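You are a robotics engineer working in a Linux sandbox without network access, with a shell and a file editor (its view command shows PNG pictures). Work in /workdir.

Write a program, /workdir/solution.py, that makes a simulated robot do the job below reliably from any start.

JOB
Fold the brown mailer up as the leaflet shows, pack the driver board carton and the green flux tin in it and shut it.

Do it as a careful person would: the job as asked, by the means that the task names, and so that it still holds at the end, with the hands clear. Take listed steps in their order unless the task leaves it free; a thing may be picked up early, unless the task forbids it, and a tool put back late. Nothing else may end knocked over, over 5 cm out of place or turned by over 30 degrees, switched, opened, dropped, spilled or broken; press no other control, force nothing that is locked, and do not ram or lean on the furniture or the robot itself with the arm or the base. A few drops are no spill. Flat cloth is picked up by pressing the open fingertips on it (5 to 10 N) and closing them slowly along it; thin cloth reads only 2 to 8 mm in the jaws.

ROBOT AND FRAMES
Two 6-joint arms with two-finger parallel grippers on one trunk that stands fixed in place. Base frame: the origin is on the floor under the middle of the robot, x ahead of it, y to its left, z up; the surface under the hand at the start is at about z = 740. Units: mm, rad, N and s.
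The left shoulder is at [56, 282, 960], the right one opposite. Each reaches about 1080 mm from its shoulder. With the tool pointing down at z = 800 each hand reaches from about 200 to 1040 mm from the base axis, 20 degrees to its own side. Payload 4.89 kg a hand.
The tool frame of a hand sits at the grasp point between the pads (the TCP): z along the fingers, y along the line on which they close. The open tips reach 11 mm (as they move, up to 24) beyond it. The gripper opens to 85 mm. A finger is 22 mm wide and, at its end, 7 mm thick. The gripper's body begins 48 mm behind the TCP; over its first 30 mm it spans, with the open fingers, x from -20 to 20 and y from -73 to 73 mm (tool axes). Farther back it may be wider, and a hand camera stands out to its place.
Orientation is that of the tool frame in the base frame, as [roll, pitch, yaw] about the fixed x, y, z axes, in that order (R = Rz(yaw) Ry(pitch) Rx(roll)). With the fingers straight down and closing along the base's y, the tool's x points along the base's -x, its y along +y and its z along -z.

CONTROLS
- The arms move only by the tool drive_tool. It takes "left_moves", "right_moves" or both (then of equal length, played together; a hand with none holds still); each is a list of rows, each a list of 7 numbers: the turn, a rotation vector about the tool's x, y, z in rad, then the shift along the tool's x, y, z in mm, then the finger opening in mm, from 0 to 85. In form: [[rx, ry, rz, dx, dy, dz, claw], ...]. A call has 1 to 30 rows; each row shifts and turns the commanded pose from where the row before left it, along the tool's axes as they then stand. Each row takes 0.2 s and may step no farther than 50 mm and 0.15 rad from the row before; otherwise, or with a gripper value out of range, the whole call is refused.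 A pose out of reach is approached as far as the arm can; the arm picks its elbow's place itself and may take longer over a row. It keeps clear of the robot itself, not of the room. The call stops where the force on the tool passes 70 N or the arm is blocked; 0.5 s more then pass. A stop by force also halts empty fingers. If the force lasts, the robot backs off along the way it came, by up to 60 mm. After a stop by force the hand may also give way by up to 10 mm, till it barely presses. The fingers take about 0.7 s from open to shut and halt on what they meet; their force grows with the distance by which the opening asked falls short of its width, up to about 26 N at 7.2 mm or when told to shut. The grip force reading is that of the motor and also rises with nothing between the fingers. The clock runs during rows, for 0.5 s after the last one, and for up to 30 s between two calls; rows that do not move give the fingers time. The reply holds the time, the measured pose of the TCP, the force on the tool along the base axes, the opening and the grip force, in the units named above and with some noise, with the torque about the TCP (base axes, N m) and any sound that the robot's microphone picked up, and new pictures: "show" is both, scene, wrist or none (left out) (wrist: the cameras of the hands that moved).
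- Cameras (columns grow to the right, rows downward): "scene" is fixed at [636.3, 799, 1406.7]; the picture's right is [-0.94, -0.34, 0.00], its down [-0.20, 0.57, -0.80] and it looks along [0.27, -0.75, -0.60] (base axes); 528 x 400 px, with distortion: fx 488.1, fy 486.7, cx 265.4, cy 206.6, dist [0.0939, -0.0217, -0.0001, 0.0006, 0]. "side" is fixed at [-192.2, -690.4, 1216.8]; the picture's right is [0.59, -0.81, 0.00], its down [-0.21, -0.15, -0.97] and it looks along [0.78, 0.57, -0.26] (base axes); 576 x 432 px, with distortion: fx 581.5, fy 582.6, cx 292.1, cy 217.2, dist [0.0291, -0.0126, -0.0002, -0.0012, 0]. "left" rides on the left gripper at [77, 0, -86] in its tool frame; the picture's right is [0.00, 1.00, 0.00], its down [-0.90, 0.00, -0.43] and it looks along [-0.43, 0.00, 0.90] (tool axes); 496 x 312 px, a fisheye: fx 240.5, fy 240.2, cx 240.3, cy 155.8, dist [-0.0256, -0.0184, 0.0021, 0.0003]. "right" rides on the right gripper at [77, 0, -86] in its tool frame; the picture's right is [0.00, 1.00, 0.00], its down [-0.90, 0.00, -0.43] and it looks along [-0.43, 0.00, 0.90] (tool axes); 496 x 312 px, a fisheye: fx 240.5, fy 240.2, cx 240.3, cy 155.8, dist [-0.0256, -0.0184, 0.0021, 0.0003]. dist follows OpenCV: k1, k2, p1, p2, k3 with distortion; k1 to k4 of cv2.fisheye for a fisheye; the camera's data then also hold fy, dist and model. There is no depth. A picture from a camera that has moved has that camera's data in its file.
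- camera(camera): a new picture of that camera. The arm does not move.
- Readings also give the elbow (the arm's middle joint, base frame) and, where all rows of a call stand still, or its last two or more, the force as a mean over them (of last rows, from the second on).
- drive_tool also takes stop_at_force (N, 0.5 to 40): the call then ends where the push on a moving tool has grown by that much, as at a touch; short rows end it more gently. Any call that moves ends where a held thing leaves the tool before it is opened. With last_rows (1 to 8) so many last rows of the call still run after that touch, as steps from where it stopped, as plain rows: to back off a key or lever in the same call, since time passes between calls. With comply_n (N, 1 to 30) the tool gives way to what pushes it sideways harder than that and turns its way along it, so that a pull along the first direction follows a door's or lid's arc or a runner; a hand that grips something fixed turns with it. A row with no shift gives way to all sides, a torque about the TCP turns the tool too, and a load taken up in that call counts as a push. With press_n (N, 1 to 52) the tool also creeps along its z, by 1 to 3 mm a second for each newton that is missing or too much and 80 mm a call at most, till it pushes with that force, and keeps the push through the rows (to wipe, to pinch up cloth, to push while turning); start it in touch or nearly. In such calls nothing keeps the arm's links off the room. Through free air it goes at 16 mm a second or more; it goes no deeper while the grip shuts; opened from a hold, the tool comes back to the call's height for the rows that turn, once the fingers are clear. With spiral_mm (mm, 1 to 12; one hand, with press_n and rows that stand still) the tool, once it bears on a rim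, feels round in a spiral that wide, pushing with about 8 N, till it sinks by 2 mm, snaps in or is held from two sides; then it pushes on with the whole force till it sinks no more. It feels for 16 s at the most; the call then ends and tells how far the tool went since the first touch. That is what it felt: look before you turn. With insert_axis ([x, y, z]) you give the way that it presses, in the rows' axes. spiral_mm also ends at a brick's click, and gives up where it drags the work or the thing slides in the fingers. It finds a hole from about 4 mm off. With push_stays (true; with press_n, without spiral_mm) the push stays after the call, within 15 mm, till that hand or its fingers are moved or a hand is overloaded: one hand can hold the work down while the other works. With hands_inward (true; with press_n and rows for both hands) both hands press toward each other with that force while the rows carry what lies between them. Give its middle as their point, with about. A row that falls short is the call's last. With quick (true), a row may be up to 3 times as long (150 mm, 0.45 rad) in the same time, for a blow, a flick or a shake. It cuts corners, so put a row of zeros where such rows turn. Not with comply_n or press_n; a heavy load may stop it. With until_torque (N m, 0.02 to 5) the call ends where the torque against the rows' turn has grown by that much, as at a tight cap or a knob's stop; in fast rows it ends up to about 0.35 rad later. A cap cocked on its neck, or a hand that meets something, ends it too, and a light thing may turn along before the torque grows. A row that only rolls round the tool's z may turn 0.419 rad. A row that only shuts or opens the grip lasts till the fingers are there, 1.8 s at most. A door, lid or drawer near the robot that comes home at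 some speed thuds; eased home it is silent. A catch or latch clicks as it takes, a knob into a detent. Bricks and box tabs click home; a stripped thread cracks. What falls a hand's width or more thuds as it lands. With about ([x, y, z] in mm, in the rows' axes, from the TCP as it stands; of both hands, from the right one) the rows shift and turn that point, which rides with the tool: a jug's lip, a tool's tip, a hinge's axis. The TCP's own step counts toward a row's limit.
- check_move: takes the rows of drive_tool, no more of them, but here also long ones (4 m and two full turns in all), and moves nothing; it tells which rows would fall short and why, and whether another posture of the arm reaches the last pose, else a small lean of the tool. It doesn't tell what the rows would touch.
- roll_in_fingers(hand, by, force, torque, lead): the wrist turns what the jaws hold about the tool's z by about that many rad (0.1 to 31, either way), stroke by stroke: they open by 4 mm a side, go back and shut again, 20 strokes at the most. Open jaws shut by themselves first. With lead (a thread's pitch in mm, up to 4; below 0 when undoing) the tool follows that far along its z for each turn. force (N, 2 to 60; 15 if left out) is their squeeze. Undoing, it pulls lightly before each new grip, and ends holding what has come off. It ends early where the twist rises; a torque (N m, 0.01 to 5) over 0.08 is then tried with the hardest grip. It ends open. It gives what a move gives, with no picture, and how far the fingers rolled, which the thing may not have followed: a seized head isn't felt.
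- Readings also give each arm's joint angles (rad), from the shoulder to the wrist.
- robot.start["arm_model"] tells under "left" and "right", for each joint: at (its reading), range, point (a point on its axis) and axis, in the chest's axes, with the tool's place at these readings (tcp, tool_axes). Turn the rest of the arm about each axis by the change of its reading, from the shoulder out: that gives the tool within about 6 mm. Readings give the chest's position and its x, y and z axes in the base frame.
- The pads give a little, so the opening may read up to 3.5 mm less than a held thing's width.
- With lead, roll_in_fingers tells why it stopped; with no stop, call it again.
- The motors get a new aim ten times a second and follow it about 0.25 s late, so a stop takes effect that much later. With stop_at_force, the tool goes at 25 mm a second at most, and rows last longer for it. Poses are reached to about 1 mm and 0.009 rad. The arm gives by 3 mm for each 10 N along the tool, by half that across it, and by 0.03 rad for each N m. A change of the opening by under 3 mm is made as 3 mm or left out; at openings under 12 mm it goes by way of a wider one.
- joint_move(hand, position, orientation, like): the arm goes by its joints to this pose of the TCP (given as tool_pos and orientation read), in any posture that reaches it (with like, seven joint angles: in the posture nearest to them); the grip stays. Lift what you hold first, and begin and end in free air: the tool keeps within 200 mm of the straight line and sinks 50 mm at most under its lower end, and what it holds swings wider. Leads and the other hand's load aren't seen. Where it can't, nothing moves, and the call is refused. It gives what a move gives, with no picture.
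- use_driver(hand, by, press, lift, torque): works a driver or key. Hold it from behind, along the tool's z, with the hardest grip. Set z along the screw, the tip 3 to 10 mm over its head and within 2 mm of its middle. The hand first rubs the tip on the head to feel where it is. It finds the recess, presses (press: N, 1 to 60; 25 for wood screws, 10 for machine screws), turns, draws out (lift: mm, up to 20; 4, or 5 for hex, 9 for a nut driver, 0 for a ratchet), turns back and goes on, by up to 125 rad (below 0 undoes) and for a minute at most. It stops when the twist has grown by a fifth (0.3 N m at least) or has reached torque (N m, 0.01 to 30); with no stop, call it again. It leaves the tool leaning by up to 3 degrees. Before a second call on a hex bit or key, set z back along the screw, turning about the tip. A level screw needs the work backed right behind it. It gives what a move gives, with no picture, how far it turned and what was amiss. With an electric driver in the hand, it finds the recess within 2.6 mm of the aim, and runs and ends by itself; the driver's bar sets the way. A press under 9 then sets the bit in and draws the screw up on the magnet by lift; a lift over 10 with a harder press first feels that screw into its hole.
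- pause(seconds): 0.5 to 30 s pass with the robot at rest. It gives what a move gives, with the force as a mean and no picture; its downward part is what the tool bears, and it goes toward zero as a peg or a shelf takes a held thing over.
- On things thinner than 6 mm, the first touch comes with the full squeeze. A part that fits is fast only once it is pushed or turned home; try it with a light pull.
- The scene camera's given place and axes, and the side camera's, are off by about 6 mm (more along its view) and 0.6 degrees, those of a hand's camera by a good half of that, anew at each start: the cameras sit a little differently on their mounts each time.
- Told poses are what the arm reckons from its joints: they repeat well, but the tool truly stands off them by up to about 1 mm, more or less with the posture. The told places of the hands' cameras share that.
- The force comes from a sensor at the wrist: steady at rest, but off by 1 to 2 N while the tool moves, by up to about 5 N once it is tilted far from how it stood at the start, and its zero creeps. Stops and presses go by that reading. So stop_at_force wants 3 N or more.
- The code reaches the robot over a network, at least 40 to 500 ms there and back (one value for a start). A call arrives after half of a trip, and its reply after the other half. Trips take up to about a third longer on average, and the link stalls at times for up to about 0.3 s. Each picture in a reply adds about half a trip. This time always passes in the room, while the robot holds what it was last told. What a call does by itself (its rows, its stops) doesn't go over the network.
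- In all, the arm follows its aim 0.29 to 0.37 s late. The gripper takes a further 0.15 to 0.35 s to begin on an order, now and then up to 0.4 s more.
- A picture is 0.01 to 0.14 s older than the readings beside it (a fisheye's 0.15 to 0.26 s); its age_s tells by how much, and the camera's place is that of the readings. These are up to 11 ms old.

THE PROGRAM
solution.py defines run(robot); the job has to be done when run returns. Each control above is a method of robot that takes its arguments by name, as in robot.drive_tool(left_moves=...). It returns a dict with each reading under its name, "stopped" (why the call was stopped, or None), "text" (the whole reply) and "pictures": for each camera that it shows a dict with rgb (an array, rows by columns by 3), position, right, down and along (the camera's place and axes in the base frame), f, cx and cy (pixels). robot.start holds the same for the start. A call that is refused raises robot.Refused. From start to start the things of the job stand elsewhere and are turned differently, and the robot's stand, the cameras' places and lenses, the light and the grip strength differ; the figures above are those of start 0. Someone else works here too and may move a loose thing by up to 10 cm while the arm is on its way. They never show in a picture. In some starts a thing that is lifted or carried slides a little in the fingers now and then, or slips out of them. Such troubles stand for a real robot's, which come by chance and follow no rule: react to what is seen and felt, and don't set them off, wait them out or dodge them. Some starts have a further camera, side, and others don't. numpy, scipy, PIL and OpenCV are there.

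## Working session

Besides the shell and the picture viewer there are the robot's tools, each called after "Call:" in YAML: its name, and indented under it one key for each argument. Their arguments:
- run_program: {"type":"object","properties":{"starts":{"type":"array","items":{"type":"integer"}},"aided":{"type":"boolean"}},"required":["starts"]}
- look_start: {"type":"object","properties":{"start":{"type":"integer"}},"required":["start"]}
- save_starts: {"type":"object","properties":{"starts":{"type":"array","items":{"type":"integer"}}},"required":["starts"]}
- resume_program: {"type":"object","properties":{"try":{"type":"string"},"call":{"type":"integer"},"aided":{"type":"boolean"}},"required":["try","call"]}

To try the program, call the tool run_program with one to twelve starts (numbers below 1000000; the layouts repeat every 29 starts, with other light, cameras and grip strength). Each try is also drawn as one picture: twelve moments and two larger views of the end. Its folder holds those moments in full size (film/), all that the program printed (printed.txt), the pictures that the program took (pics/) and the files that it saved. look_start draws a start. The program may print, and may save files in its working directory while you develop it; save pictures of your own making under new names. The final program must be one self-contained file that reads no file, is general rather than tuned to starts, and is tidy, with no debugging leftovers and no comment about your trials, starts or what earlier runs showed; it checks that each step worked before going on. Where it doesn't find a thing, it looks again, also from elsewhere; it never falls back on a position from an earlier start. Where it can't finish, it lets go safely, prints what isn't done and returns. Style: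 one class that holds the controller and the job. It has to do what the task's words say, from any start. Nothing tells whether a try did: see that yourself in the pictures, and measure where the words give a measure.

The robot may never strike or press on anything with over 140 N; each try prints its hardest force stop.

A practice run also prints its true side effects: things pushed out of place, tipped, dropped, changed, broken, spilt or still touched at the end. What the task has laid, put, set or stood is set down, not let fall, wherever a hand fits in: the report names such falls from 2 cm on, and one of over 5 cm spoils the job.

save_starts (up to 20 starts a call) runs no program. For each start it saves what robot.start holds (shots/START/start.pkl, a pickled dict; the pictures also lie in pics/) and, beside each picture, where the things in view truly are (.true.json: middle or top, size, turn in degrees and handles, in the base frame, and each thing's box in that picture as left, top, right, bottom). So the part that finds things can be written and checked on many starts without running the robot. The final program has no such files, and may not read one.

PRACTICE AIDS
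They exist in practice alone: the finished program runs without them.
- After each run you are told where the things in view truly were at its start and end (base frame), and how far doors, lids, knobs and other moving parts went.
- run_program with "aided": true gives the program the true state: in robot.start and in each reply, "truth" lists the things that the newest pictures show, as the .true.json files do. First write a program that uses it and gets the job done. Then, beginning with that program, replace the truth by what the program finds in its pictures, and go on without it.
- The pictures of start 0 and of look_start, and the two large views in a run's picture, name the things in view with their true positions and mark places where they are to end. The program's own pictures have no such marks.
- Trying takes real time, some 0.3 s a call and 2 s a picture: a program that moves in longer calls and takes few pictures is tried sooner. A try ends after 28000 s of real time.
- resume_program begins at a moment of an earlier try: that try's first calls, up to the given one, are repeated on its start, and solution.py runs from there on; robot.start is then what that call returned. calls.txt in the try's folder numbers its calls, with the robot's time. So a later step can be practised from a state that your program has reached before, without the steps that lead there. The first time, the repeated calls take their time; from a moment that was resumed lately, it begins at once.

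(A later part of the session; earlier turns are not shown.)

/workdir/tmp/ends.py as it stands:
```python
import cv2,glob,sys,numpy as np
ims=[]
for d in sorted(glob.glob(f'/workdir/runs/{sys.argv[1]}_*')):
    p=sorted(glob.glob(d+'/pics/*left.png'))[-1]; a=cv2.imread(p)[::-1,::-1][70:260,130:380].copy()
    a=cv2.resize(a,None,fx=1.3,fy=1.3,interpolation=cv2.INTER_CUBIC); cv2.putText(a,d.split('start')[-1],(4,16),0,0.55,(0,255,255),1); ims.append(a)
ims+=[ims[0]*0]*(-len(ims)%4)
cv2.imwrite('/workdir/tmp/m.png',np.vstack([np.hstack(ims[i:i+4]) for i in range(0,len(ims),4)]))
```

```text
truly, at the end (base frame, mm): brown mailer middle [686.0, 184.0, 741.0], turned -90.0 degrees; driver board carton middle [684.0, 221.0, 751.0], turned 180.0 degrees; brown mailer inside top [690.0, 184.0, 743.0], turned -90.0 degrees; green flux tin middle [684.0, 149.0, 751.0], turned 169.0 degrees; brown mailer right wall top middle [686.0, 94.0, 799.0], turned to 91.7 degrees (shut 90.0, open 0.0); brown mailer left wall top middle [686.0, 274.0, 800.0], turned to 89.2 degrees (shut 90.0, open 0.0); brown mailer right front ear middle [654.0, 94.0, 770.0], turned to 89.5 degrees (shut 90.0, open 0.0); brown mailer left front ear middle [654.0, 274.0, 770.0], turned to 89.5 degrees (shut 90.0, open 0.0); brown mailer right outer wall middle [686.0, 90.0, 771.0], turned to 89.5 degrees (shut 90.0, open 0.0); brown mailer left outer wall middle [686.0, 278.0, 771.0], turned to 89.5 degrees (shut 90.0, open 0.0); brown mailer right inner wall middle [686.0, 98.0, 771.0], turned to 87.6 degrees (shut 90.0, open 0.0); brown mailer right lid wing middle [686.0, 105.0, 776.0], turned to 99.1 degrees (shut 90.0, open 0.0); brown mailer left inner wall middle [686.0, 270.0, 771.0], turned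 to 90.1 degrees (shut 90.0, open 0.0); brown mailer left lid wing middle [687.0, 264.0, 776.0], turned to 96.6 degrees (shut 90.0, open 0.0); brown mailer right back ear middle [717.0, 94.0, 769.0], turned to 89.5 degrees (shut 90.0, open 0.0); brown mailer left back ear middle [717.0, 274.0, 769.0], turned to 89.5 degrees (shut 90.0, open 0.0)
truly, parts that move: brown mailer left front ear turns from 90 (shut) to 0 (open) degrees: -0 at the start, -46.3 to 154.9 on the way, 89.5 at the end; brown mailer left wall top turns from 90 (shut) to 0 (open) degrees: 0 at the start, 0 to 99.1 on the way, 89.2 at the end; brown mailer left inner wall turns from 90 (shut) to 0 (open) degrees: 0 at the start, 0 to 108.3 on the way, 90.1 at the end; brown mailer left outer wall turns from 90 (shut) to 0 (open) degrees: -0 at the start, -0 to 90.3 on the way, 89.5 at the end; brown mailer front wall turns from 90 (shut) to 0 (open) degrees: 0 at the start, -2.3 to 151.4 on the way, 89.1 at the end; brown mailer left back ear turns from 90 (shut) to 0 (open) degrees: 0 at the start, -54.1 to 152.4 on the way, 89.5 at the end; brown mailer back wall turns from 90 (shut) to 0 (open) degrees: -0 at the start, -0.7 to 155.7 on the way, 91.3 at the end; brown mailer right front ear turns from 90 (shut) to 0 (open) degrees: -0 at the start, -46.3 to 153 on the way, 89.5 at the end
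The mailer is folded, packed and shut.

start 2047: the program ran to its end; ended at 732 s after 250 calls; force stops 0; side effects: none; picture: runs/057_start2047/film.png
truly, at the start (base frame, mm): brown mailer middle [825.0, 279.0, 741.0], turned -49.0 degrees; driver board carton middle [757.0, 52.0, 748.0], turned -42.0 degrees; brown mailer inside top [828.0, 281.0, 743.0], turned -49.0 degrees; green flux tin middle [808.0, -137.0, 748.0], turned -97.0 degrees; duster middle [749.0, -276.0, 757.0], its own corners [[815.0, -186.0, 741.0], [849.0, -281.0, 746.0], [680.0, -288.0, 749.0], [695.0, -199.0, 741.0]], 25% lying open; brown mailer left inner wall middle [704.0, 421.0, 741.0], turned to 0.0 degrees (shut 90.0, open 0.0); brown mailer left front ear middle [687.0, 311.0, 741.0], turned to -0.0 degrees (shut 90.0, open 0.0); brown mailer left wall top middle [724.0, 396.0, 741.0], turned to 0.0 degrees (shut 90.0, open 0.0); brown mailer left outer wall middle [746.0, 372.0, 741.0], turned to -0.0 degrees (shut 90.0, open 0.0); green wax stick middle [940.0, -240.0, 775.0], turned -90.0 degrees; blue polishing block middle [940.0, -310.0, 766.0], turned -90.0 degrees; brown mailer left back ear middle [814.0, 421.0, 741.0], turned to 0.0 degrees (shut 90.0, open 0.0); brown mailer front wall middle [761.0, 223.0, 741.0], turned to 0.0 degrees (shut 90.0, open 0.0); dusting brush middle [1000.0, -200.0, 776.0], turned -90.0 degrees; orange oil bottle middle [1005.0, -270.0, 780.0], turned -90.0 degrees; metal polish bottle middle [1005.0, -340.0, 781.0], turned -90.0 degrees
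truly, at the end (base frame, mm): brown mailer middle [734.0, 185.0, 741.0], turned -90.0 degrees; driver board carton middle [732.0, 223.0, 751.0], turned -1.0 degrees; brown mailer inside top [738.0, 185.0, 743.0], turned -90.0 degrees; green flux tin middle [732.0, 151.0, 751.0], turned -158.0 degrees; brown mailer left wall top middle [734.0, 275.0, 799.0], turned to 92.1 degrees (shut 90.0, open 0.0); brown mailer right wall top middle [734.0, 95.0, 799.0], turned to 91.7 degrees (shut 90.0, open 0.0); brown mailer left front ear middle [702.0, 275.0, 770.0], turned to 89.5 degrees (shut 90.0, open 0.0); brown mailer right front ear middle [702.0, 95.0, 770.0], turned to 89.5 degrees (shut 90.0, open 0.0); brown mailer left outer wall middle [734.0, 279.0, 771.0], turned to 89.5 degrees (shut 90.0, open 0.0); brown mailer right outer wall middle [734.0, 91.0, 771.0], turned to 89.5 degrees (shut 90.0, open 0.0); brown mailer left lid wing middle [734.0, 265.0, 776.0], turned to 96.3 degrees (shut 90.0, open 0.0); brown mailer left inner wall middle [734.0, 271.0, 771.0], turned to 87.2 degrees (shut 90.0, open 0.0); brown mailer right lid wing middle [735.0, 106.0, 776.0], turned to 97.8 degrees (shut 90.0, open 0.0); brown mailer right inner wall middle [734.0, 99.0, 771.0], turned to 87.6 degrees (shut 90.0, open 0.0); brown mailer left back ear middle [765.0, 275.0, 769.0], turned to 89.5 degrees (shut 90.0, open 0.0); brown mailer right back ear middle [765.0, 95.0, 769.0], turned to 89.5 degrees (shut 90.0, open 0.0)
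truly, parts that move: brown mailer left inner wall turns from 90 (shut) to 0 (open) degrees: 0 at the start, 0 to 109.1 on the way, 87.2 at the end; brown mailer left front ear turns from 90 (shut) to 0 (open) degrees: -0 at the start, -46.1 to 156 on the way, 89.5 at the end; brown mailer left wall top turns from 90 (shut) to 0 (open) degrees: 0 at the start, 0 to 99.1 on the way, 92.1 at the end; brown mailer left outer wall turns from 90 (shut) to 0 (open) degrees: -0 at the start, -0 to 90.3 on the way, 89.5 at the end; brown mailer left back ear turns from 90 (shut) to 0 (open) degrees: 0 at the start, -48.9 to 153 on the way, 89.5 at the end; brown mailer front wall turns from 90 (shut) to 0 (open) degrees: 0 at the start, -2.3 to 151.4 on the way, 89.1 at the end; brown mailer right front ear turns from 90 (shut) to 0 (open) degrees: -0 at the start, -46.1 to 155 on the way, 89.5 at the end; brown mailer right outer wall turns from 90 (shut) to 0 (open) degrees: -0 at the start, -0.1 to 90.4 on the way, 89.5 at the end
The mailer is folded, packed and shut.

start 2049: the program ran to its end; ended at 659 s after 250 calls; force stops 0; side effects: none; picture: runs/057_start2049/film.png
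truly, at the start (base frame, mm): brown mailer middle [783.0, 170.0, 741.0], turned -156.0 degrees; driver board carton middle [713.0, -127.0, 748.0], turned 137.0 degrees; brown mailer inside top [784.0, 166.0, 743.0], turned -156.0 degrees; green flux tin middle [641.0, -27.0, 748.0], turned -12.0 degrees; brown mailer right front ear middle [644.0, 201.0, 741.0], turned to -0.0 degrees (shut 90.0, open 0.0); brown mailer front wall middle [748.0, 248.0, 741.0], turned to 0.0 degrees (shut 90.0, open 0.0); duster middle [749.0, -276.0, 757.0], its own corners [[815.0, -186.0, 741.0], [849.0, -281.0, 746.0], [680.0, -288.0, 749.0], [695.0, -199.0, 741.0]], 25% lying open; brown mailer right outer wall middle [670.0, 120.0, 741.0], turned to -0.0 degrees (shut 90.0, open 0.0); brown mailer right wall top middle [641.0, 108.0, 741.0], turned to -0.0 degrees (shut 90.0, open 0.0); brown mailer right inner wall middle [612.0, 95.0, 741.0], turned to -0.0 degrees (shut 90.0, open 0.0); brown mailer left front ear middle [854.0, 293.0, 741.0], turned to -0.0 degrees (shut 90.0, open 0.0); brown mailer right back ear middle [711.0, 46.0, 741.0], turned to 0.0 degrees (shut 90.0, open 0.0); brown mailer left outer wall middle [895.0, 219.0, 741.0], turned to -0.0 degrees (shut 90.0, open 0.0); brown mailer back wall middle [817.0, 91.0, 741.0], turned to -0.0 degrees (shut 90.0, open 0.0); brown mailer left wall top middle [925.0, 232.0, 741.0], turned to 0.0 degrees (shut 90.0, open 0.0); brown mailer right lid wing middle [756.0, -28.0, 741.0], turned to 0.0 degrees (shut 90.0, open 0.0)
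truly, at the end (base frame, mm): brown mailer middle [736.0, 187.0, 741.0], turned -90.0 degrees; driver board carton middle [733.0, 222.0, 751.0], turned -180.0 degrees; brown mailer inside top [740.0, 187.0, 743.0], turned -90.0 degrees; green flux tin middle [736.0, 150.0, 751.0], turned -24.0 degrees; brown mailer left wall top middle [735.0, 277.0, 799.0], turned to 91.9 degrees (shut 90.0, open 0.0); brown mailer right wall top middle [736.0, 96.0, 800.0], turned to 87.3 degrees (shut 90.0, open 0.0); brown mailer left front ear middle [703.0, 277.0, 770.0], turned to 89.5 degrees (shut 90.0, open 0.0); brown mailer right front ear middle [704.0, 97.0, 770.0], turned to 89.5 degrees (shut 90.0, open 0.0); brown mailer left outer wall middle [735.0, 280.0, 771.0], turned to 89.5 degrees (shut 90.0, open 0.0); brown mailer left lid wing middle [736.0, 267.0, 776.0], turned to 95.7 degrees (shut 90.0, open 0.0); brown mailer left inner wall middle [735.0, 273.0, 771.0], turned to 87.4 degrees (shut 90.0, open 0.0); brown mailer right outer wall middle [736.0, 93.0, 771.0], turned to 89.5 degrees (shut 90.0, open 0.0); brown mailer right inner wall middle [736.0, 100.0, 771.0], turned to 91.9 degrees (shut 90.0, open 0.0); brown mailer right lid wing middle [736.0, 108.0, 776.0], turned to 99.1 degrees (shut 90.0, open 0.0); brown mailer left back ear middle [766.0, 277.0, 769.0], turned to 89.5 degrees (shut 90.0, open 0.0); brown mailer right back ear middle [767.0, 97.0, 769.0], turned to 89.5 degrees (shut 90.0, open 0.0)
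truly, parts that move: brown mailer right front ear turns from 90 (shut) to 0 (open) degrees: -0 at the start, -39.8 to 151.1 on the way, 89.5 at the end; brown mailer front wall turns from 90 (shut) to 0 (open) degrees: 0 at the start, -2.3 to 149.8 on the way, 89.1 at the end; brown mailer right outer wall turns from 90 (shut) to 0 (open) degrees: -0 at the start, -0.1 to 90.4 on the way, 89.5 at the end; brown mailer right wall top turns from 90 (shut) to 0 (open) degrees: -0 at the start, -1.3 to 97.5 on the way, 87.3 at the end; brown mailer right inner wall turns from 90 (shut) to 0 (open) degrees: -0 at the start, -0 to 108.7 on the way, 91.9 at the end; brown mailer left front ear turns from 90 (shut) to 0 (open) degrees: -0 at the start, -39.8 to 155.8 on the way, 89.5 at the end; brown mailer right back ear turns from 90 (shut) to 0 (open) degrees: 0 at the start, -45.7 to 148.6 on the way, 89.5 at the end; brown mailer left outer wall turns from 90 (shut) to 0 (open) degrees: -0 at the start, -0 to 90.2 on the way, 89.5 at the end
The mailer is folded, packed and shut.

start 2051: the program ran to its end; ended at 633 s after 249 calls; force stops 0; side effects: none; picture: runs/057_start2051/film.png
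truly, at the start (base frame, mm): brown mailer middle [691.0, 151.0, 741.0], turned -71.0 degrees; driver board carton middle [838.0, -108.0, 748.0], turned 178.0 degrees; brown mailer inside top [695.0, 152.0, 743.0], turned -71.0 degrees; green flux tin middle [907.0, 15.0, 748.0], turned -138.0 degrees; duster middle [699.0, -276.0, 757.0], its own corners [[765.0, -186.0, 741.0], [799.0, -281.0, 746.0], [630.0, -288.0, 749.0], [645.0, -199.0, 741.0]], 25% lying open; brown mailer left front ear middle [573.0, 231.0, 741.0], turned to -0.0 degrees (shut 90.0, open 0.0); brown mailer front wall middle [611.0, 123.0, 741.0], turned to 0.0 degrees (shut 90.0, open 0.0); brown mailer left outer wall middle [650.0, 266.0, 741.0], turned to -0.0 degrees (shut 90.0, open 0.0); brown mailer left wall top middle [639.0, 297.0, 741.0], turned to 0.0 degrees (shut 90.0, open 0.0); brown mailer left inner wall middle [629.0, 327.0, 741.0], turned to 0.0 degrees (shut 90.0, open 0.0); brown mailer right front ear middle [650.0, 15.0, 741.0], turned to -0.0 degrees (shut 90.0, open 0.0); brown mailer left back ear middle [732.0, 287.0, 741.0], turned to 0.0 degrees (shut 90.0, open 0.0); brown mailer right inner wall middle [753.0, -25.0, 741.0], turned to 0.0 degrees (shut 90.0, open 0.0); brown mailer back wall middle [772.0, 179.0, 741.0], turned to -0.0 degrees (shut 90.0, open 0.0); brown mailer right wall top middle [742.0, 5.0, 741.0], turned to 0.0 degrees (shut 90.0, open 0.0); brown mailer right outer wall middle [732.0, 35.0, 741.0], turned to -0.0 degrees (shut 90.0, open 0.0)
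truly, at the end (base frame, mm): brown mailer middle [686.0, 186.0, 741.0], turned -90.0 degrees; driver board carton middle [684.0, 222.0, 751.0], turned -179.0 degrees; brown mailer inside top [690.0, 186.0, 743.0], turned -90.0 degrees; green flux tin middle [688.0, 151.0, 751.0], turned -169.0 degrees; brown mailer left wall top middle [685.0, 276.0, 799.0], turned to 91.7 degrees (shut 90.0, open 0.0); brown mailer right wall top middle [686.0, 96.0, 799.0], turned to 91.0 degrees (shut 90.0, open 0.0); brown mailer left front ear middle [653.0, 276.0, 770.0], turned to 89.5 degrees (shut 90.0, open 0.0); brown mailer right front ear middle [654.0, 96.0, 770.0], turned to 89.5 degrees (shut 90.0, open 0.0); brown mailer left outer wall middle [685.0, 279.0, 771.0], turned to 89.5 degrees (shut 90.0, open 0.0); brown mailer right outer wall middle [686.0, 92.0, 771.0], turned to 89.5 degrees (shut 90.0, open 0.0); brown mailer left lid wing middle [686.0, 265.0, 776.0], turned to 97.0 degrees (shut 90.0, open 0.0); brown mailer left inner wall middle [685.0, 272.0, 771.0], turned to 87.6 degrees (shut 90.0, open 0.0); brown mailer right lid wing middle [686.0, 106.0, 776.0], turned to 97.0 degrees (shut 90.0, open 0.0); brown mailer right inner wall middle [686.0, 99.0, 771.0], turned to 88.3 degrees (shut 90.0, open 0.0); brown mailer left back ear middle [716.0, 276.0, 769.0], turned to 89.5 degrees (shut 90.0, open 0.0); brown mailer right back ear middle [717.0, 96.0, 769.0], turned to 89.5 degrees (shut 90.0, open 0.0)
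truly, parts that move: brown mailer left front ear turns from 90 (shut) to 0 (open) degrees: -0 at the start, -46.9 to 155.1 on the way, 89.5 at the end; brown mailer front wall turns from 90 (shut) to 0 (open) degrees: 0 at the start, -2.5 to 151.6 on the way, 89.1 at the end; brown mailer left outer wall turns from 90 (shut) to 0 (open) degrees: -0 at the start, -0 to 90.3 on the way, 89.5 at the end; brown mailer left wall top turns from 90 (shut) to 0 (open) degrees: 0 at the start, 0 to 99 on the way, 91.7 at the end; brown mailer left inner wall turns from 90 (shut) to 0 (open) degrees: 0 at the start, 0 to 108 on the way, 87.6 at the end; brown mailer right front ear turns from 90 (shut) to 0 (open) degrees: -0 at the start, -46.9 to 153.2 on the way, 89.5 at the end; brown mailer left back ear turns from 90 (shut) to 0 (open) degrees: 0 at the start, -43.5 to 153.3 on the way, 89.5 at the end; brown mailer right inner wall turns from 90 (shut) to 0 (open) degrees: 0 at the start, 0 to 109 on the way, 88.3 at the end
Trying again, as the driver board carton is not in the fingers.
The mailer is folded, packed and shut.

start 2052: the program ran to its end; ended at 674 s after 250 calls; force stops 0; side effects: none; picture: runs/057_start2052/film.png
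truly, at the start (base frame, mm): brown mailer middle [887.0, 90.0, 741.0], turned 92.0 degrees; driver board carton middle [703.0, -115.0, 748.0], turned 145.0 degrees; brown mailer inside top [883.0, 90.0, 743.0], turned 92.0 degrees; green flux tin middle [824.0, -215.0, 748.0], turned 50.0 degrees; brown mailer right lid wing middle [713.0, 187.0, 741.0], turned to 0.0 degrees (shut 90.0, open 0.0); brown mailer tuck flap middle [638.0, 81.0, 741.0], turned to -0.0 degrees (shut 90.0, open 0.0); brown mailer right back ear middle [799.0, 202.0, 741.0], turned to 0.0 degrees (shut 90.0, open 0.0); brown mailer lid middle [718.0, 84.0, 741.0], turned to -0.0 degrees (shut 90.0, open 0.0)
truly, at the end (base frame, mm): brown mailer middle [685.0, 184.0, 741.0], turned -90.0 degrees; driver board carton middle [685.0, 221.0, 751.0], turned -180.0 degrees; brown mailer inside top [689.0, 184.0, 743.0], turned -90.0 degrees; green flux tin middle [685.0, 149.0, 751.0], turned 35.0 degrees; brown mailer left wall top middle [684.0, 275.0, 800.0], turned to 89.9 degrees (shut 90.0, open 0.0); brown mailer right wall top middle [685.0, 94.0, 799.0], turned to 91.6 degrees (shut 90.0, open 0.0); brown mailer left front ear middle [652.0, 274.0, 770.0], turned to 89.5 degrees (shut 90.0, open 0.0); brown mailer right front ear middle [653.0, 94.0, 770.0], turned to 89.5 degrees (shut 90.0, open 0.0); brown mailer left outer wall middle [684.0, 278.0, 771.0], turned to 89.5 degrees (shut 90.0, open 0.0); brown mailer right outer wall middle [685.0, 91.0, 771.0], turned to 89.5 degrees (shut 90.0, open 0.0); brown mailer left lid wing middle [685.0, 264.0, 776.0], turned to 96.4 degrees (shut 90.0, open 0.0); brown mailer left inner wall middle [684.0, 271.0, 771.0], turned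 to 89.3 degrees (shut 90.0, open 0.0); brown mailer right inner wall middle [685.0, 98.0, 771.0], turned to 87.7 degrees (shut 90.0, open 0.0); brown mailer right lid wing middle [685.0, 106.0, 776.0], turned to 99.1 degrees (shut 90.0, open 0.0); brown mailer left back ear middle [715.0, 275.0, 769.0], turned to 89.5 degrees (shut 90.0, open 0.0); brown mailer right back ear middle [716.0, 94.0, 769.0], turned to 89.5 degrees (shut 90.0, open 0.0)
truly, parts that move: brown mailer right lid wing turns from 90 (shut) to 0 (open) degrees: 0 at the start, 0 to 172 on the way, 99.1 at the end; brown mailer tuck flap turns from 90 (shut) to 0 (open) degrees: -0 at the start, -0 to 116.4 on the way, 88.5 at the end; brown mailer right back ear turns from 90 (shut) to 0 (open) degrees: 0 at the start, -43.1 to 152 on the way, 89.5 at the end; brown mailer lid turns from 90 (shut) to 0 (open) degrees: -0 at the start, -8.3 to 91.1 on the way, 91.1 at the end; brown mailer left lid wing turns from 90 (shut) to 0 (open) degrees: 0 at the start, 0 to 167.8 on the way, 96.4 at the end; brown mailer left back ear turns from 90 (shut) to 0 (open) degrees: 0 at the start, -43.1 to 155.6 on the way, 89.5 at the end; brown mailer back wall turns from 90 (shut) to 0 (open) degrees: -0 at the start, -0.8 to 152.5 on the way, 91.3 at the end; brown mailer right outer wall turns from 90 (shut) to 0 (open) degrees: -0 at the start, -0.1 to 90.4 on the way, 89.5 at the end
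The mailer is folded, packed and shut.

start 2054: the program ran to its end; ended at 703 s after 276 calls; force stops 0; side effects: none; picture: runs/057_start2054/film.png
truly, at the start (base frame, mm): brown mailer middle [794.0, 308.0, 741.0], turned -180.0 degrees; driver board carton middle [660.0, 24.0, 748.0], turned 26.0 degrees; brown mailer inside top [794.0, 304.0, 743.0], turned -180.0 degrees; green flux tin middle [767.0, -57.0, 748.0], turned -32.0 degrees; brown mailer right inner wall middle [608.0, 306.0, 741.0], turned to -0.0 degrees (shut 90.0, open 0.0); duster middle [699.0, -276.0, 757.0], its own corners [[765.0, -186.0, 741.0], [799.0, -281.0, 746.0], [630.0, -288.0, 749.0], [645.0, -199.0, 741.0]], 25% lying open; brown mailer right front ear middle [679.0, 391.0, 741.0], turned to -0.0 degrees (shut 90.0, open 0.0); brown mailer right wall top middle [640.0, 307.0, 741.0], turned to -0.0 degrees (shut 90.0, open 0.0); brown mailer right outer wall middle [672.0, 307.0, 741.0], turned to -0.0 degrees (shut 90.0, open 0.0); brown mailer right lid wing middle [692.0, 136.0, 741.0], turned to 0.0 degrees (shut 90.0, open 0.0); brown mailer tuck flap middle [796.0, 58.0, 741.0], turned to -0.0 degrees (shut 90.0, open 0.0); brown mailer right back ear middle [680.0, 223.0, 741.0], turned to 0.0 degrees (shut 90.0, open 0.0); brown mailer front wall middle [794.0, 393.0, 741.0], turned to 0.0 degrees (shut 90.0, open 0.0); brown mailer lid middle [795.0, 138.0, 741.0], turned to -0.0 degrees (shut 90.0, open 0.0); green wax stick middle [890.0, -240.0, 775.0], turned -90.0 degrees
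truly, at the end (base frame, mm): brown mailer middle [684.0, 187.0, 741.0], turned -90.0 degrees; driver board carton middle [685.0, 225.0, 751.0], turned 0.0 degrees; brown mailer inside top [688.0, 187.0, 743.0], turned -90.0 degrees; green flux tin middle [687.0, 152.0, 751.0], turned -80.0 degrees; brown mailer left wall top middle [684.0, 278.0, 799.0], turned to 92.1 degrees (shut 90.0, open 0.0); brown mailer right wall top middle [685.0, 97.0, 800.0], turned to 88.1 degrees (shut 90.0, open 0.0); brown mailer left front ear middle [652.0, 277.0, 770.0], turned to 89.5 degrees (shut 90.0, open 0.0); brown mailer right front ear middle [653.0, 97.0, 770.0], turned to 89.5 degrees (shut 90.0, open 0.0); brown mailer left outer wall middle [684.0, 281.0, 771.0], turned to 89.5 degrees (shut 90.0, open 0.0); brown mailer right outer wall middle [685.0, 94.0, 771.0], turned to 89.5 degrees (shut 90.0, open 0.0); brown mailer left lid wing middle [685.0, 267.0, 776.0], turned to 95.7 degrees (shut 90.0, open 0.0); brown mailer left inner wall middle [684.0, 274.0, 771.0], turned to 87.2 degrees (shut 90.0, open 0.0); brown mailer right inner wall middle [685.0, 101.0, 771.0], turned to 91.1 degrees (shut 90.0, open 0.0); brown mailer right lid wing middle [685.0, 108.0, 776.0], turned to 96.6 degrees (shut 90.0, open 0.0); brown mailer left back ear middle [715.0, 278.0, 769.0], turned to 89.5 degrees (shut 90.0, open 0.0); brown mailer right back ear middle [716.0, 97.0, 769.0], turned to 89.5 degrees (shut 90.0, open 0.0)
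truly, parts that move: brown mailer right inner wall turns from 90 (shut) to 0 (open) degrees: -0 at the start, -0 to 105.4 on the way, 91.1 at the end; brown mailer right front ear turns from 90 (shut) to 0 (open) degrees: -0 at the start, -37.1 to 153.2 on the way, 89.5 at the end; brown mailer right wall top turns from 90 (shut) to 0 (open) degrees: -0 at the start, -1.5 to 98.6 on the way, 88.1 at the end; brown mailer right outer wall turns from 90 (shut) to 0 (open) degrees: -0 at the start, -0.1 to 90.4 on the way, 89.5 at the end; brown mailer right lid wing turns from 90 (shut) to 0 (open) degrees: 0 at the start, 0 to 169.3 on the way, 96.6 at the end; brown mailer tuck flap turns from 90 (shut) to 0 (open) degrees: -0 at the start, -0 to 118.9 on the way, 88.5 at the end; brown mailer right back ear turns from 90 (shut) to 0 (open) degrees: 0 at the start, -50.5 to 151.7 on the way, 89.5 at the end; brown mailer front wall turns from 90 (shut) to 0 (open) degrees: 0 at the start, -2.3 to 149.1 on the way, 89.1 at the end
The mailer is folded, packed and shut.

start 2058: the program ran to its end; ended at 756 s after 320 calls; force stops 0; side effects: none; picture: runs/057_start2058/film.png
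truly, at the start (base frame, mm): brown mailer middle [731.0, 261.0, 741.0], turned 62.0 degrees; driver board carton middle [952.0, -17.0, 748.0], turned -98.0 degrees; brown mailer inside top [728.0, 263.0, 743.0], turned 62.0 degrees; green flux tin middle [628.0, -53.0, 748.0], turned 155.0 degrees; brown mailer right lid wing middle [630.0, 433.0, 741.0], turned to 0.0 degrees (shut 90.0, open 0.0); brown mailer right back ear middle [711.0, 402.0, 741.0], turned to 0.0 degrees (shut 90.0, open 0.0); duster middle [699.0, -176.0, 757.0], its own corners [[765.0, -86.0, 741.0], [799.0, -181.0, 746.0], [630.0, -188.0, 749.0], [645.0, -99.0, 741.0]], 25% lying open; brown mailer lid middle [582.0, 341.0, 741.0], turned to -0.0 degrees (shut 90.0, open 0.0); brown mailer tuck flap middle [511.0, 379.0, 741.0], turned to -0.0 degrees (shut 90.0, open 0.0); brown mailer back wall middle [656.0, 302.0, 741.0], turned to -0.0 degrees (shut 90.0, open 0.0); brown mailer right outer wall middle [789.0, 369.0, 741.0], turned to -0.0 degrees (shut 90.0, open 0.0); brown mailer right wall top middle [804.0, 398.0, 741.0], turned to 0.0 degrees (shut 90.0, open 0.0); brown mailer right inner wall middle [819.0, 426.0, 741.0], turned to 0.0 degrees (shut 90.0, open 0.0); brown mailer left lid wing middle [533.0, 250.0, 741.0], turned to 0.0 degrees (shut 90.0, open 0.0); brown mailer left back ear middle [603.0, 200.0, 741.0], turned to 0.0 degrees (shut 90.0, open 0.0); brown mailer left inner wall middle [644.0, 97.0, 741.0], turned to 0.0 degrees (shut 90.0, open 0.0)
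truly, at the end (base frame, mm): brown mailer middle [686.0, 186.0, 741.0], turned -90.0 degrees; driver board carton middle [685.0, 221.0, 751.0], turned 180.0 degrees; brown mailer inside top [690.0, 186.0, 743.0], turned -90.0 degrees; green flux tin middle [687.0, 149.0, 751.0], turned 122.0 degrees; brown mailer right wall top middle [686.0, 96.0, 799.0], turned to 90.8 degrees (shut 90.0, open 0.0); brown mailer left wall top middle [686.0, 276.0, 799.0], turned to 91.8 degrees (shut 90.0, open 0.0); brown mailer right front ear middle [654.0, 96.0, 770.0], turned to 89.5 degrees (shut 90.0, open 0.0); brown mailer left front ear middle [654.0, 276.0, 770.0], turned to 89.5 degrees (shut 90.0, open 0.0); brown mailer right outer wall middle [686.0, 92.0, 771.0], turned to 89.5 degrees (shut 90.0, open 0.0); brown mailer left outer wall middle [686.0, 279.0, 771.0], turned to 89.5 degrees (shut 90.0, open 0.0); brown mailer right inner wall middle [686.0, 99.0, 771.0], turned to 88.5 degrees (shut 90.0, open 0.0); brown mailer right lid wing middle [686.0, 107.0, 776.0], turned to 97.5 degrees (shut 90.0, open 0.0); brown mailer left lid wing middle [686.0, 266.0, 776.0], turned to 95.0 degrees (shut 90.0, open 0.0); brown mailer left inner wall middle [686.0, 272.0, 771.0], turned to 87.5 degrees (shut 90.0, open 0.0); brown mailer right back ear middle [717.0, 96.0, 769.0], turned to 89.5 degrees (shut 90.0, open 0.0); brown mailer left back ear middle [717.0, 276.0, 769.0], turned to 89.5 degrees (shut 90.0, open 0.0)
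truly, parts that move: brown mailer right lid wing turns from 90 (shut) to 0 (open) degrees: 0 at the start, 0 to 171 on the way, 97.5 at the end; brown mailer right back ear turns from 90 (shut) to 0 (open) degrees: 0 at the start, -48.9 to 150 on the way, 89.5 at the end; brown mailer lid turns from 90 (shut) to 0 (open) degrees: -0 at the start, -7.9 to 91.1 on the way, 91.1 at the end; brown mailer tuck flap turns from 90 (shut) to 0 (open) degrees: -0 at the start, -0 to 116.1 on the way, 88.5 at the end; brown mailer back wall turns from 90 (shut) to 0 (open) degrees: -0 at the start, -0.7 to 154.1 on the way, 91.3 at the end; brown mailer right outer wall turns from 90 (shut) to 0 (open) degrees: -0 at the start, -0.1 to 90.4 on the way, 89.5 at the end; brown mailer right wall top turns from 90 (shut) to 0 (open) degrees: 0 at the start, -1.4 to 98.6 on the way, 90.8 at the end; brown mailer right inner wall turns from 90 (shut) to 0 (open) degrees: 0 at the start, 0 to 108.7 on the way, 88.5 at the end
Trying again, as the green flux tin is not in the fingers.
The mailer is folded, packed and shut.
```

```bash
cd /workdir; python3 tmp/ends.py 057; cmp solution.py tmp/final_v2.py; ls runs/057_start2051; for r in 2051 2058; do echo $r; cat runs/057_start$r/printed.txt; grep -n -i "left the\|stop" runs/057_start$r/calls.txt | head; done; sed -n 1,45p runs/057_start2051/calls.txt | tr '\n' ';'
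```

```text
calls.txt
film
film.png
pics
printed.txt
solution.py
2051
Trying again, as the driver board carton is not in the fingers.
The mailer is folded, packed and shut.
2058
Trying again, as the green flux tin is not in the fingers.
The mailer is folded, packed and shut.
1 2.4 s drive_tool;2 2.6 s camera;3 2.9 s camera;4 5.1 s drive_tool;5 5.2 s camera;6 5.5 s camera;7 14.9 s drive_tool;8 15.1 s camera;9 19.3 s drive_tool;10 21.1 s drive_tool;11 24.9 s drive_tool;12 26.1 s drive_tool;13 28.7 s drive_tool;14 28.8 s camera;15 33.5 s drive_tool;16 35.4 s drive_tool;17 38.2 s drive_tool;18 39.4 s drive_tool;19 42.4 s drive_tool;20 42.5 s camera;21 47.5 s drive_tool;22 47.6 s camera;23 51.7 s drive_tool;24 51.9 s camera;25 56.0 s drive_tool;26 56.1 s camera;27 59.6 s drive_tool;28 62.6 s drive_tool;29 62.8 s camera;30 66.9 s drive_tool;31 67.0 s camera;32 70.4 s drive_tool;33 78.7 s drive_tool;34 80.3 s drive_tool;35 81.9 s drive_tool;36 83.3 s drive_tool;37 85.9 s drive_tool;38 87.4 s drive_tool;39 92.4 s drive_tool;40 97.0 s drive_tool;41 99.8 s drive_tool;42 105.1 s drive_tool;43 106.1 s drive_tool;44 108.9 s drive_tool;45 112.7 s drive_tool;
```

View /workdir/tmp/m.png

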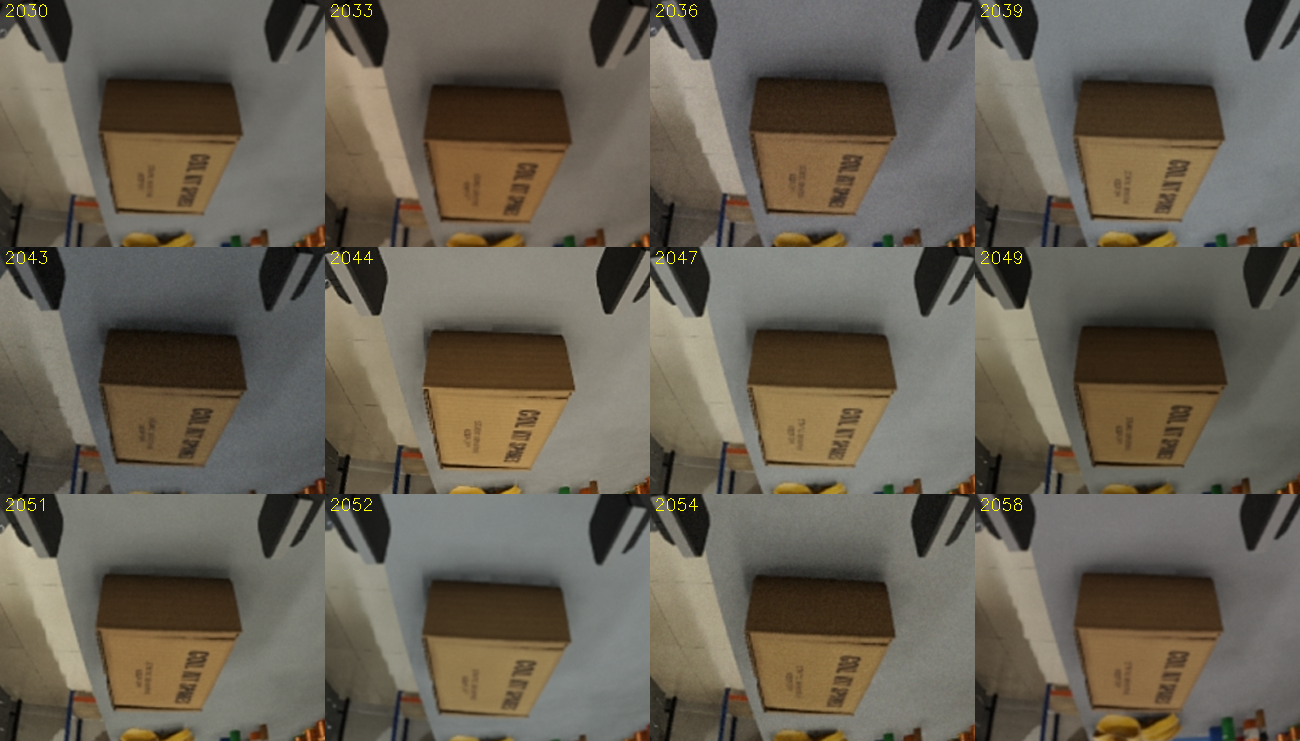

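```bash
cd /workdir && python3 - <<'E'
for r in (2051,2058,2044):
    L=[l.split() for l in open(f'runs/057_start{r}/calls.txt')]
    s='';t=0
    out=[]
    for n,tt,_,k in (l[:4] for l in L):
        out.append('C' if k=='camera' else f'{float(tt)-t:.1f}'); t=float(tt)
    print(r,'START',' '.join(out[:62 if r==2058 else 34])); print(r,'END',' '.join(out[-75:]))
E
sed -n 1,135p solution.py
```

```text
2051 START 2.4 C C 2.2 C C 9.4 C 4.2 1.8 3.8 1.2 2.6 C 4.7 1.9 2.8 1.2 3.0 C 5.0 C 4.1 C 4.1 C 3.5 3.0 C 4.1 C 3.4 8.3 1.6
2051 END 1.6 2.6 3.1 1.4 1.6 1.4 2.4 2.8 C 7.4 2.8 C 3.1 3.2 C 3.4 C C 2.1 C C 5.5 2.2 C 1.5 2.2 C 2.0 2.1 2.2 1.6 3.4 2.8 2.4 2.0 3.0 2.8 C 3.2 3.1 C 3.1 3.0 C 1.8 C 1.2 2.3 C 1.5 2.0 2.2 1.6 4.6 2.8 2.4 2.0 3.2 2.8 C 3.0 4.1 1.4 4.7 2.8 7.5 2.4 5.5 3.2 1.4 3.4 3.4 5.3 C 5.2
2058 START 2.7 C C 2.0 C C 9.5 C 2.4 3.5 C 1.4 1.9 1.9 1.5 3.0 2.2 1.9 1.5 2.9 C C 2.0 C C 9.2 C 4.0 1.7 3.5 1.1 2.5 C 5.1 1.7 6.7 1.7 1.1 3.3 C 4.8 1.7 6.7 1.1 1.1 3.1 C 3.9 1.7 2.5 1.0 2.5 C 4.9 1.6 3.6 1.1 3.1 C 4.0 1.7 4.5
2058 END C 7.4 2.7 C 2.9 3.0 C 2.0 C 2.3 C 1.1 2.2 C 1.4 1.9 1.9 1.6 3.3 2.3 1.9 1.4 2.3 C 1.4 2.1 C 2.0 1.9 2.1 1.4 4.9 2.7 2.2 1.9 2.9 2.6 C 3.5 3.0 C 2.9 2.6 C 1.7 C 1.1 2.3 C 1.4 1.8 2.1 1.5 3.9 2.7 2.3 1.9 3.9 2.6 C 3.0 4.8 1.3 3.8 2.7 6.7 2.3 5.3 3.1 1.3 3.2 3.3 4.3 C 5.5
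2044 START 2.5 C C 2.2 C C 9.2 C 3.1 2.8 C 1.9 2.1 2.6 1.6 3.3 2.5 2.0 1.6 3.1 C C 2.2 C C 9.0 C 4.8 1.9 3.6 1.3 3.2 C 4.3
2044 END 2.2 2.9 1.4 2.3 2.9 C 3.1 3.5 C 2.4 C 1.7 2.2 C 2.0 2.1 2.2 1.7 4.9 2.8 2.3 2.1 3.0 2.8 C 3.1 3.2 C 3.3 3.2 C 2.1 C 1.2 2.6 C 1.6 2.1 2.2 1.7 4.1 2.4 2.0 1.6 2.5 C 1.3 2.2 C 1.6 2.0 2.0 1.7 4.2 2.8 2.3 2.0 3.2 2.9 C 3.2 4.2 1.4 3.8 2.9 6.8 2.5 5.4 3.3 1.4 3.4 3.5 4.4 C 5.4
"""Folds the brown mailer up, packs the carton and the tin in it and shuts it.

Lengths are in mm and angles in degrees. The box frame has its origin under the
middle of the mailer's floor, x to the mailer's right, y toward the lid, z up.
The mailer is folded at the table's front edge, where a finger gets under it.
"""
import re
from contextlib import suppress
from functools import partial

import cv2
import numpy as np
from scipy.spatial import KDTree
from scipy.spatial.transform import Rotation

LEFT, RIGHT = 'left', 'right'
SIDE = {LEFT: -1, RIGHT: 1}
OTHER = {LEFT: RIGHT, RIGHT: LEFT}
X, Y, Z = np.eye(3)
TABLE_Z = 740.0
CARD = 3.0
ITEM_HEIGHT = 17.0
CARTON, TIN = 'driver board carton', 'green flux tin'
ITEM_WIDTH = {CARTON: 48.0, TIN: 51.0}
ITEM_RADIUS = {CARTON: 46.0, TIN: 26.0}
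OPEN = 85.0
TRIES = 4
REACH = 916.0
FOLD_Y, FOLD_YAW = 190.0, -90.0
PACK_X, PACK_LEAN, PACK_TILT = 36.0, 22.0, 14.0
POSE_LEEWAY = {'x': 30, 'y': 30, 'yaw': 10}
LOOSE_CREASES = ('back wall', 'front wall', 'lid', 'flap',
                 *(f'{side} {name}' for side in SIDE for name in ('front ear', 'back ear', 'inner wall', 'wing')))
CAMERA_AT = np.array([77.0, 0.0, -86.0])
FINGERTIP = np.array([[i * x, j * y, z] for x, y, z in ((11, 7.5, 0), (10, 13, -6))
                      for i in (-1, 1) for j in (-1, 1)])


def vec(*values):
    return np.array(values, float)


def unit(v):
    return np.asarray(v, float) / np.linalg.norm(v)


def cos_sin(angle):
    return np.cos(np.radians(angle)), np.sin(np.radians(angle))


def wrap(angle, period=360):
    return (angle + period / 2) % period - period / 2


def ramp(value, zero, one):
    return np.clip((value - zero) / (one - zero), 0, 1)


def rot(axis, angle):
    return cv2.Rodrigues(unit(axis) * np.radians(angle))[0]


def pointing(along, camera_side):
    """Tool axes with the fingers along a direction and the camera to one side."""
    z = unit(along)
    x = unit(camera_side - z * (camera_side @ z))
    return np.column_stack([x, np.cross(z, x), z])


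def lean(to_x, to_y, roll=0):
    """Tool axes of a hand that points down, with its wrist leaning toward +x and +y."""
    return rot((-to_y, to_x, 1e-9), np.hypot(to_x, to_y)) @ pointing(-Z, rot(Z, roll) @ -Y)


def slant(azimuth, tilt, camera_side):
    """Tool axes of a hand whose wrist is tilted from the vertical toward an azimuth."""
    c, s = cos_sin(tilt)
    return pointing(-vec(*cos_sin(azimuth), 0) * s - Z * c, camera_side)


def camera_pose(place, target, camera_side):
    """The pose of an open hand whose camera, at place, looks at target past the fingers."""
    axes = pointing(np.subtract(target, place), camera_side) @ rot(Y, 13)
    return place - axes @ CAMERA_AT, axes, OPEN


def shifted(pose, shift=0.0, gap=None):
    return pose[0] + shift, pose[1], pose[2] if gap is None else gap


def turn_between(a, b):
    return Rotation.from_matrix(a[1].T @ b[1]).as_rotvec()


def between(a, b, share):
    return a[0] + share * (b[0] - a[0]), a[1] @ cv2.Rodrigues(share * turn_between(a, b))[0], b[2]


def plan_track(paths, step):
    """Cuts the hands' paths, which are played together, into rows of at most step."""
    track, start = [], {hand: poses[0] for hand, poses in paths.items()}
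    for i in range(1, max(map(len, paths.values()))):
        goal = {hand: poses[min(i, len(poses) - 1)] for hand, poses in paths.items()}
        count = 1 + int(0.999 * max(max(np.linalg.norm(goal[hand][0] - start[hand][0]) / step,
                                        np.linalg.norm(turn_between(start[hand], goal[hand])) / 0.13)
                                    for hand in paths))
        track += [{hand: between(start[hand], goal[hand], (j + 1) / count) for hand in paths} for j in range(count)]
        start = goal
    return track


def rows_along(poses):
    return [np.r_[turn_between(a, b), (b[0] - a[0]) @ a[1], b[2]].tolist() for a, b in zip(poses, poses[1:])]


def tip_length(gap):
    """How far the fingertips reach beyond the TCP."""
    return np.sqrt(57.5 ** 2 - (gap / 2 - 5.7) ** 2) - 33.0


def standoff(axes, normal):
    """Distance from a panel's mid-plane to the middle of a shut fingertip touching it."""
    return np.max(-FINGERTIP @ axes.T @ normal) + CARD / 2


def on_arc(angle, radius, offset):
    """Where a point of a panel, offset to its underside, is once the panel is folded by angle."""
    c, s = cos_sin(angle)
    return radius * c + offset * s, radius * s - offset * c


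def rectangle(x0, x1, y0, y1):
    return np.array([[x0, y0], [x1, y0], [x1, y1], [x0, y1]], float)
```

```bash
cd /workdir && python3 - <<'E'
for r,a in ((2051,-110),(2058,-125)):
    L=[l.split() for l in open(f'runs/057_start{r}/calls.txt')]
    t=0; out=[]
    for n,tt,_,k in (l[:4] for l in L):
        out.append(f'[C{n}]' if k=='camera' else f'{float(tt)-t:.1f}'); t=float(tt)
    print(r,' '.join(out[a:-45] if r==2051 else out[62:135]))
E
ls runs/057_start2051/pics | tail -22 | grep png | tr '\n' ' '
```

```text
2051 6.9 1.4 3.4 4.0 [C144] 4.4 2.0 1.4 2.0 2.4 1.6 2.8 6.9 1.4 3.6 4.0 [C156] 4.5 2.2 2.0 1.4 2.0 2.7 [C163] 3.0 3.3 [C166] 2.2 [C168] 1.6 2.2 [C171] 1.9 2.0 2.2 1.6 2.6 3.1 1.4 1.6 1.4 2.4 2.8 [C183] 7.4 2.8 [C186] 3.1 3.2 [C189] 3.4 [C191] [C192] 2.1 [C194] [C195] 5.5 2.2 [C198] 1.5 2.2 [C201] 2.0 2.1 2.2
2058 1.1 2.5 [C65] 5.4 [C67] 4.0 [C69] 4.0 [C71] 3.4 2.8 [C74] 4.0 [C76] 3.5 4.6 1.7 1.5 1.1 2.9 [C83] 7.5 1.5 1.3 1.2 2.5 1.3 5.5 4.5 2.7 4.4 0.8 2.7 2.7 [C97] 3.0 1.2 4.8 2.6 6.5 4.5 1.1 1.7 2.6 [C107] 4.4 2.8 1.3 4.3 6.5 4.5 1.7 2.2 [C116] 5.3 2.1 1.1 2.0 2.9 2.5 [C123] 3.5 1.3 2.9 5.8 2.3 2.5 5.9 2.3 1.7 3.9 [C134] 4.6
235_left.png 236_right.png 239_right.png 242_right.png 254_left.png 257_left.png 260_right.png 262_right.png 266_right.png 277_left.png 293_left.png 
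```

```bash
cd /workdir && python3 - <<'E'
L=[l.split() for l in open(f'runs/057_start2058/calls.txt')]
t=0; out=[]
for n,tt,_,k in (l[:4] for l in L):
    out.append(f'[C{n}]' if k=='camera' else f'{float(tt)-t:.1f}'); t=float(tt)
print(' '.join(out[215:270]))
E
ls runs/057_start2058/pics | grep png | tail -22 | tr '\n' ' '
```

```text
3.5 [C217] 2.2 [C219] 1.4 3.7 [C222] 1.8 1.9 2.1 1.4 3.1 2.1 2.3 1.5 2.4 [C232] 2.3 [C234] 1.9 3.1 [C237] 1.4 1.9 2.5 1.3 1.5 1.2 2.7 2.7 [C246] 7.4 2.7 [C249] 2.9 3.0 [C252] 2.0 [C254] 2.3 [C256] 1.1 2.2 [C259] 1.4 1.9 1.9 1.6 3.3 2.3 1.9 1.4 2.3 [C269] 1.4
257_left.png 260_right.png 262_right.png 265_right.png 276_right.png 278_right.png 281_right.png 290_left.png 294_left.png 297_right.png 299_right.png 301_right.png 304_right.png 315_right.png 318_right.png 329_left.png 333_left.png 336_right.png 338_right.png 341_right.png 353_left.png 368_left.png 
```

```bash
cd /workdir && python3 - <<'E'
import cv2,numpy as np
d='runs/057_start2058/pics/'
ims=[]
for n in ('260_right','276_right','278_right','281_right','297_right','304_right'):
    im=cv2.imread(d+n+'.png'); cv2.putText(im,n,(5,20),0,.6,(0,255,255),1); ims.append(im)
cv2.imwrite('tmp/m2.png',np.vstack([np.hstack(ims[:3]),np.hstack(ims[3:])]))
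E
```

```text
(no output)
```

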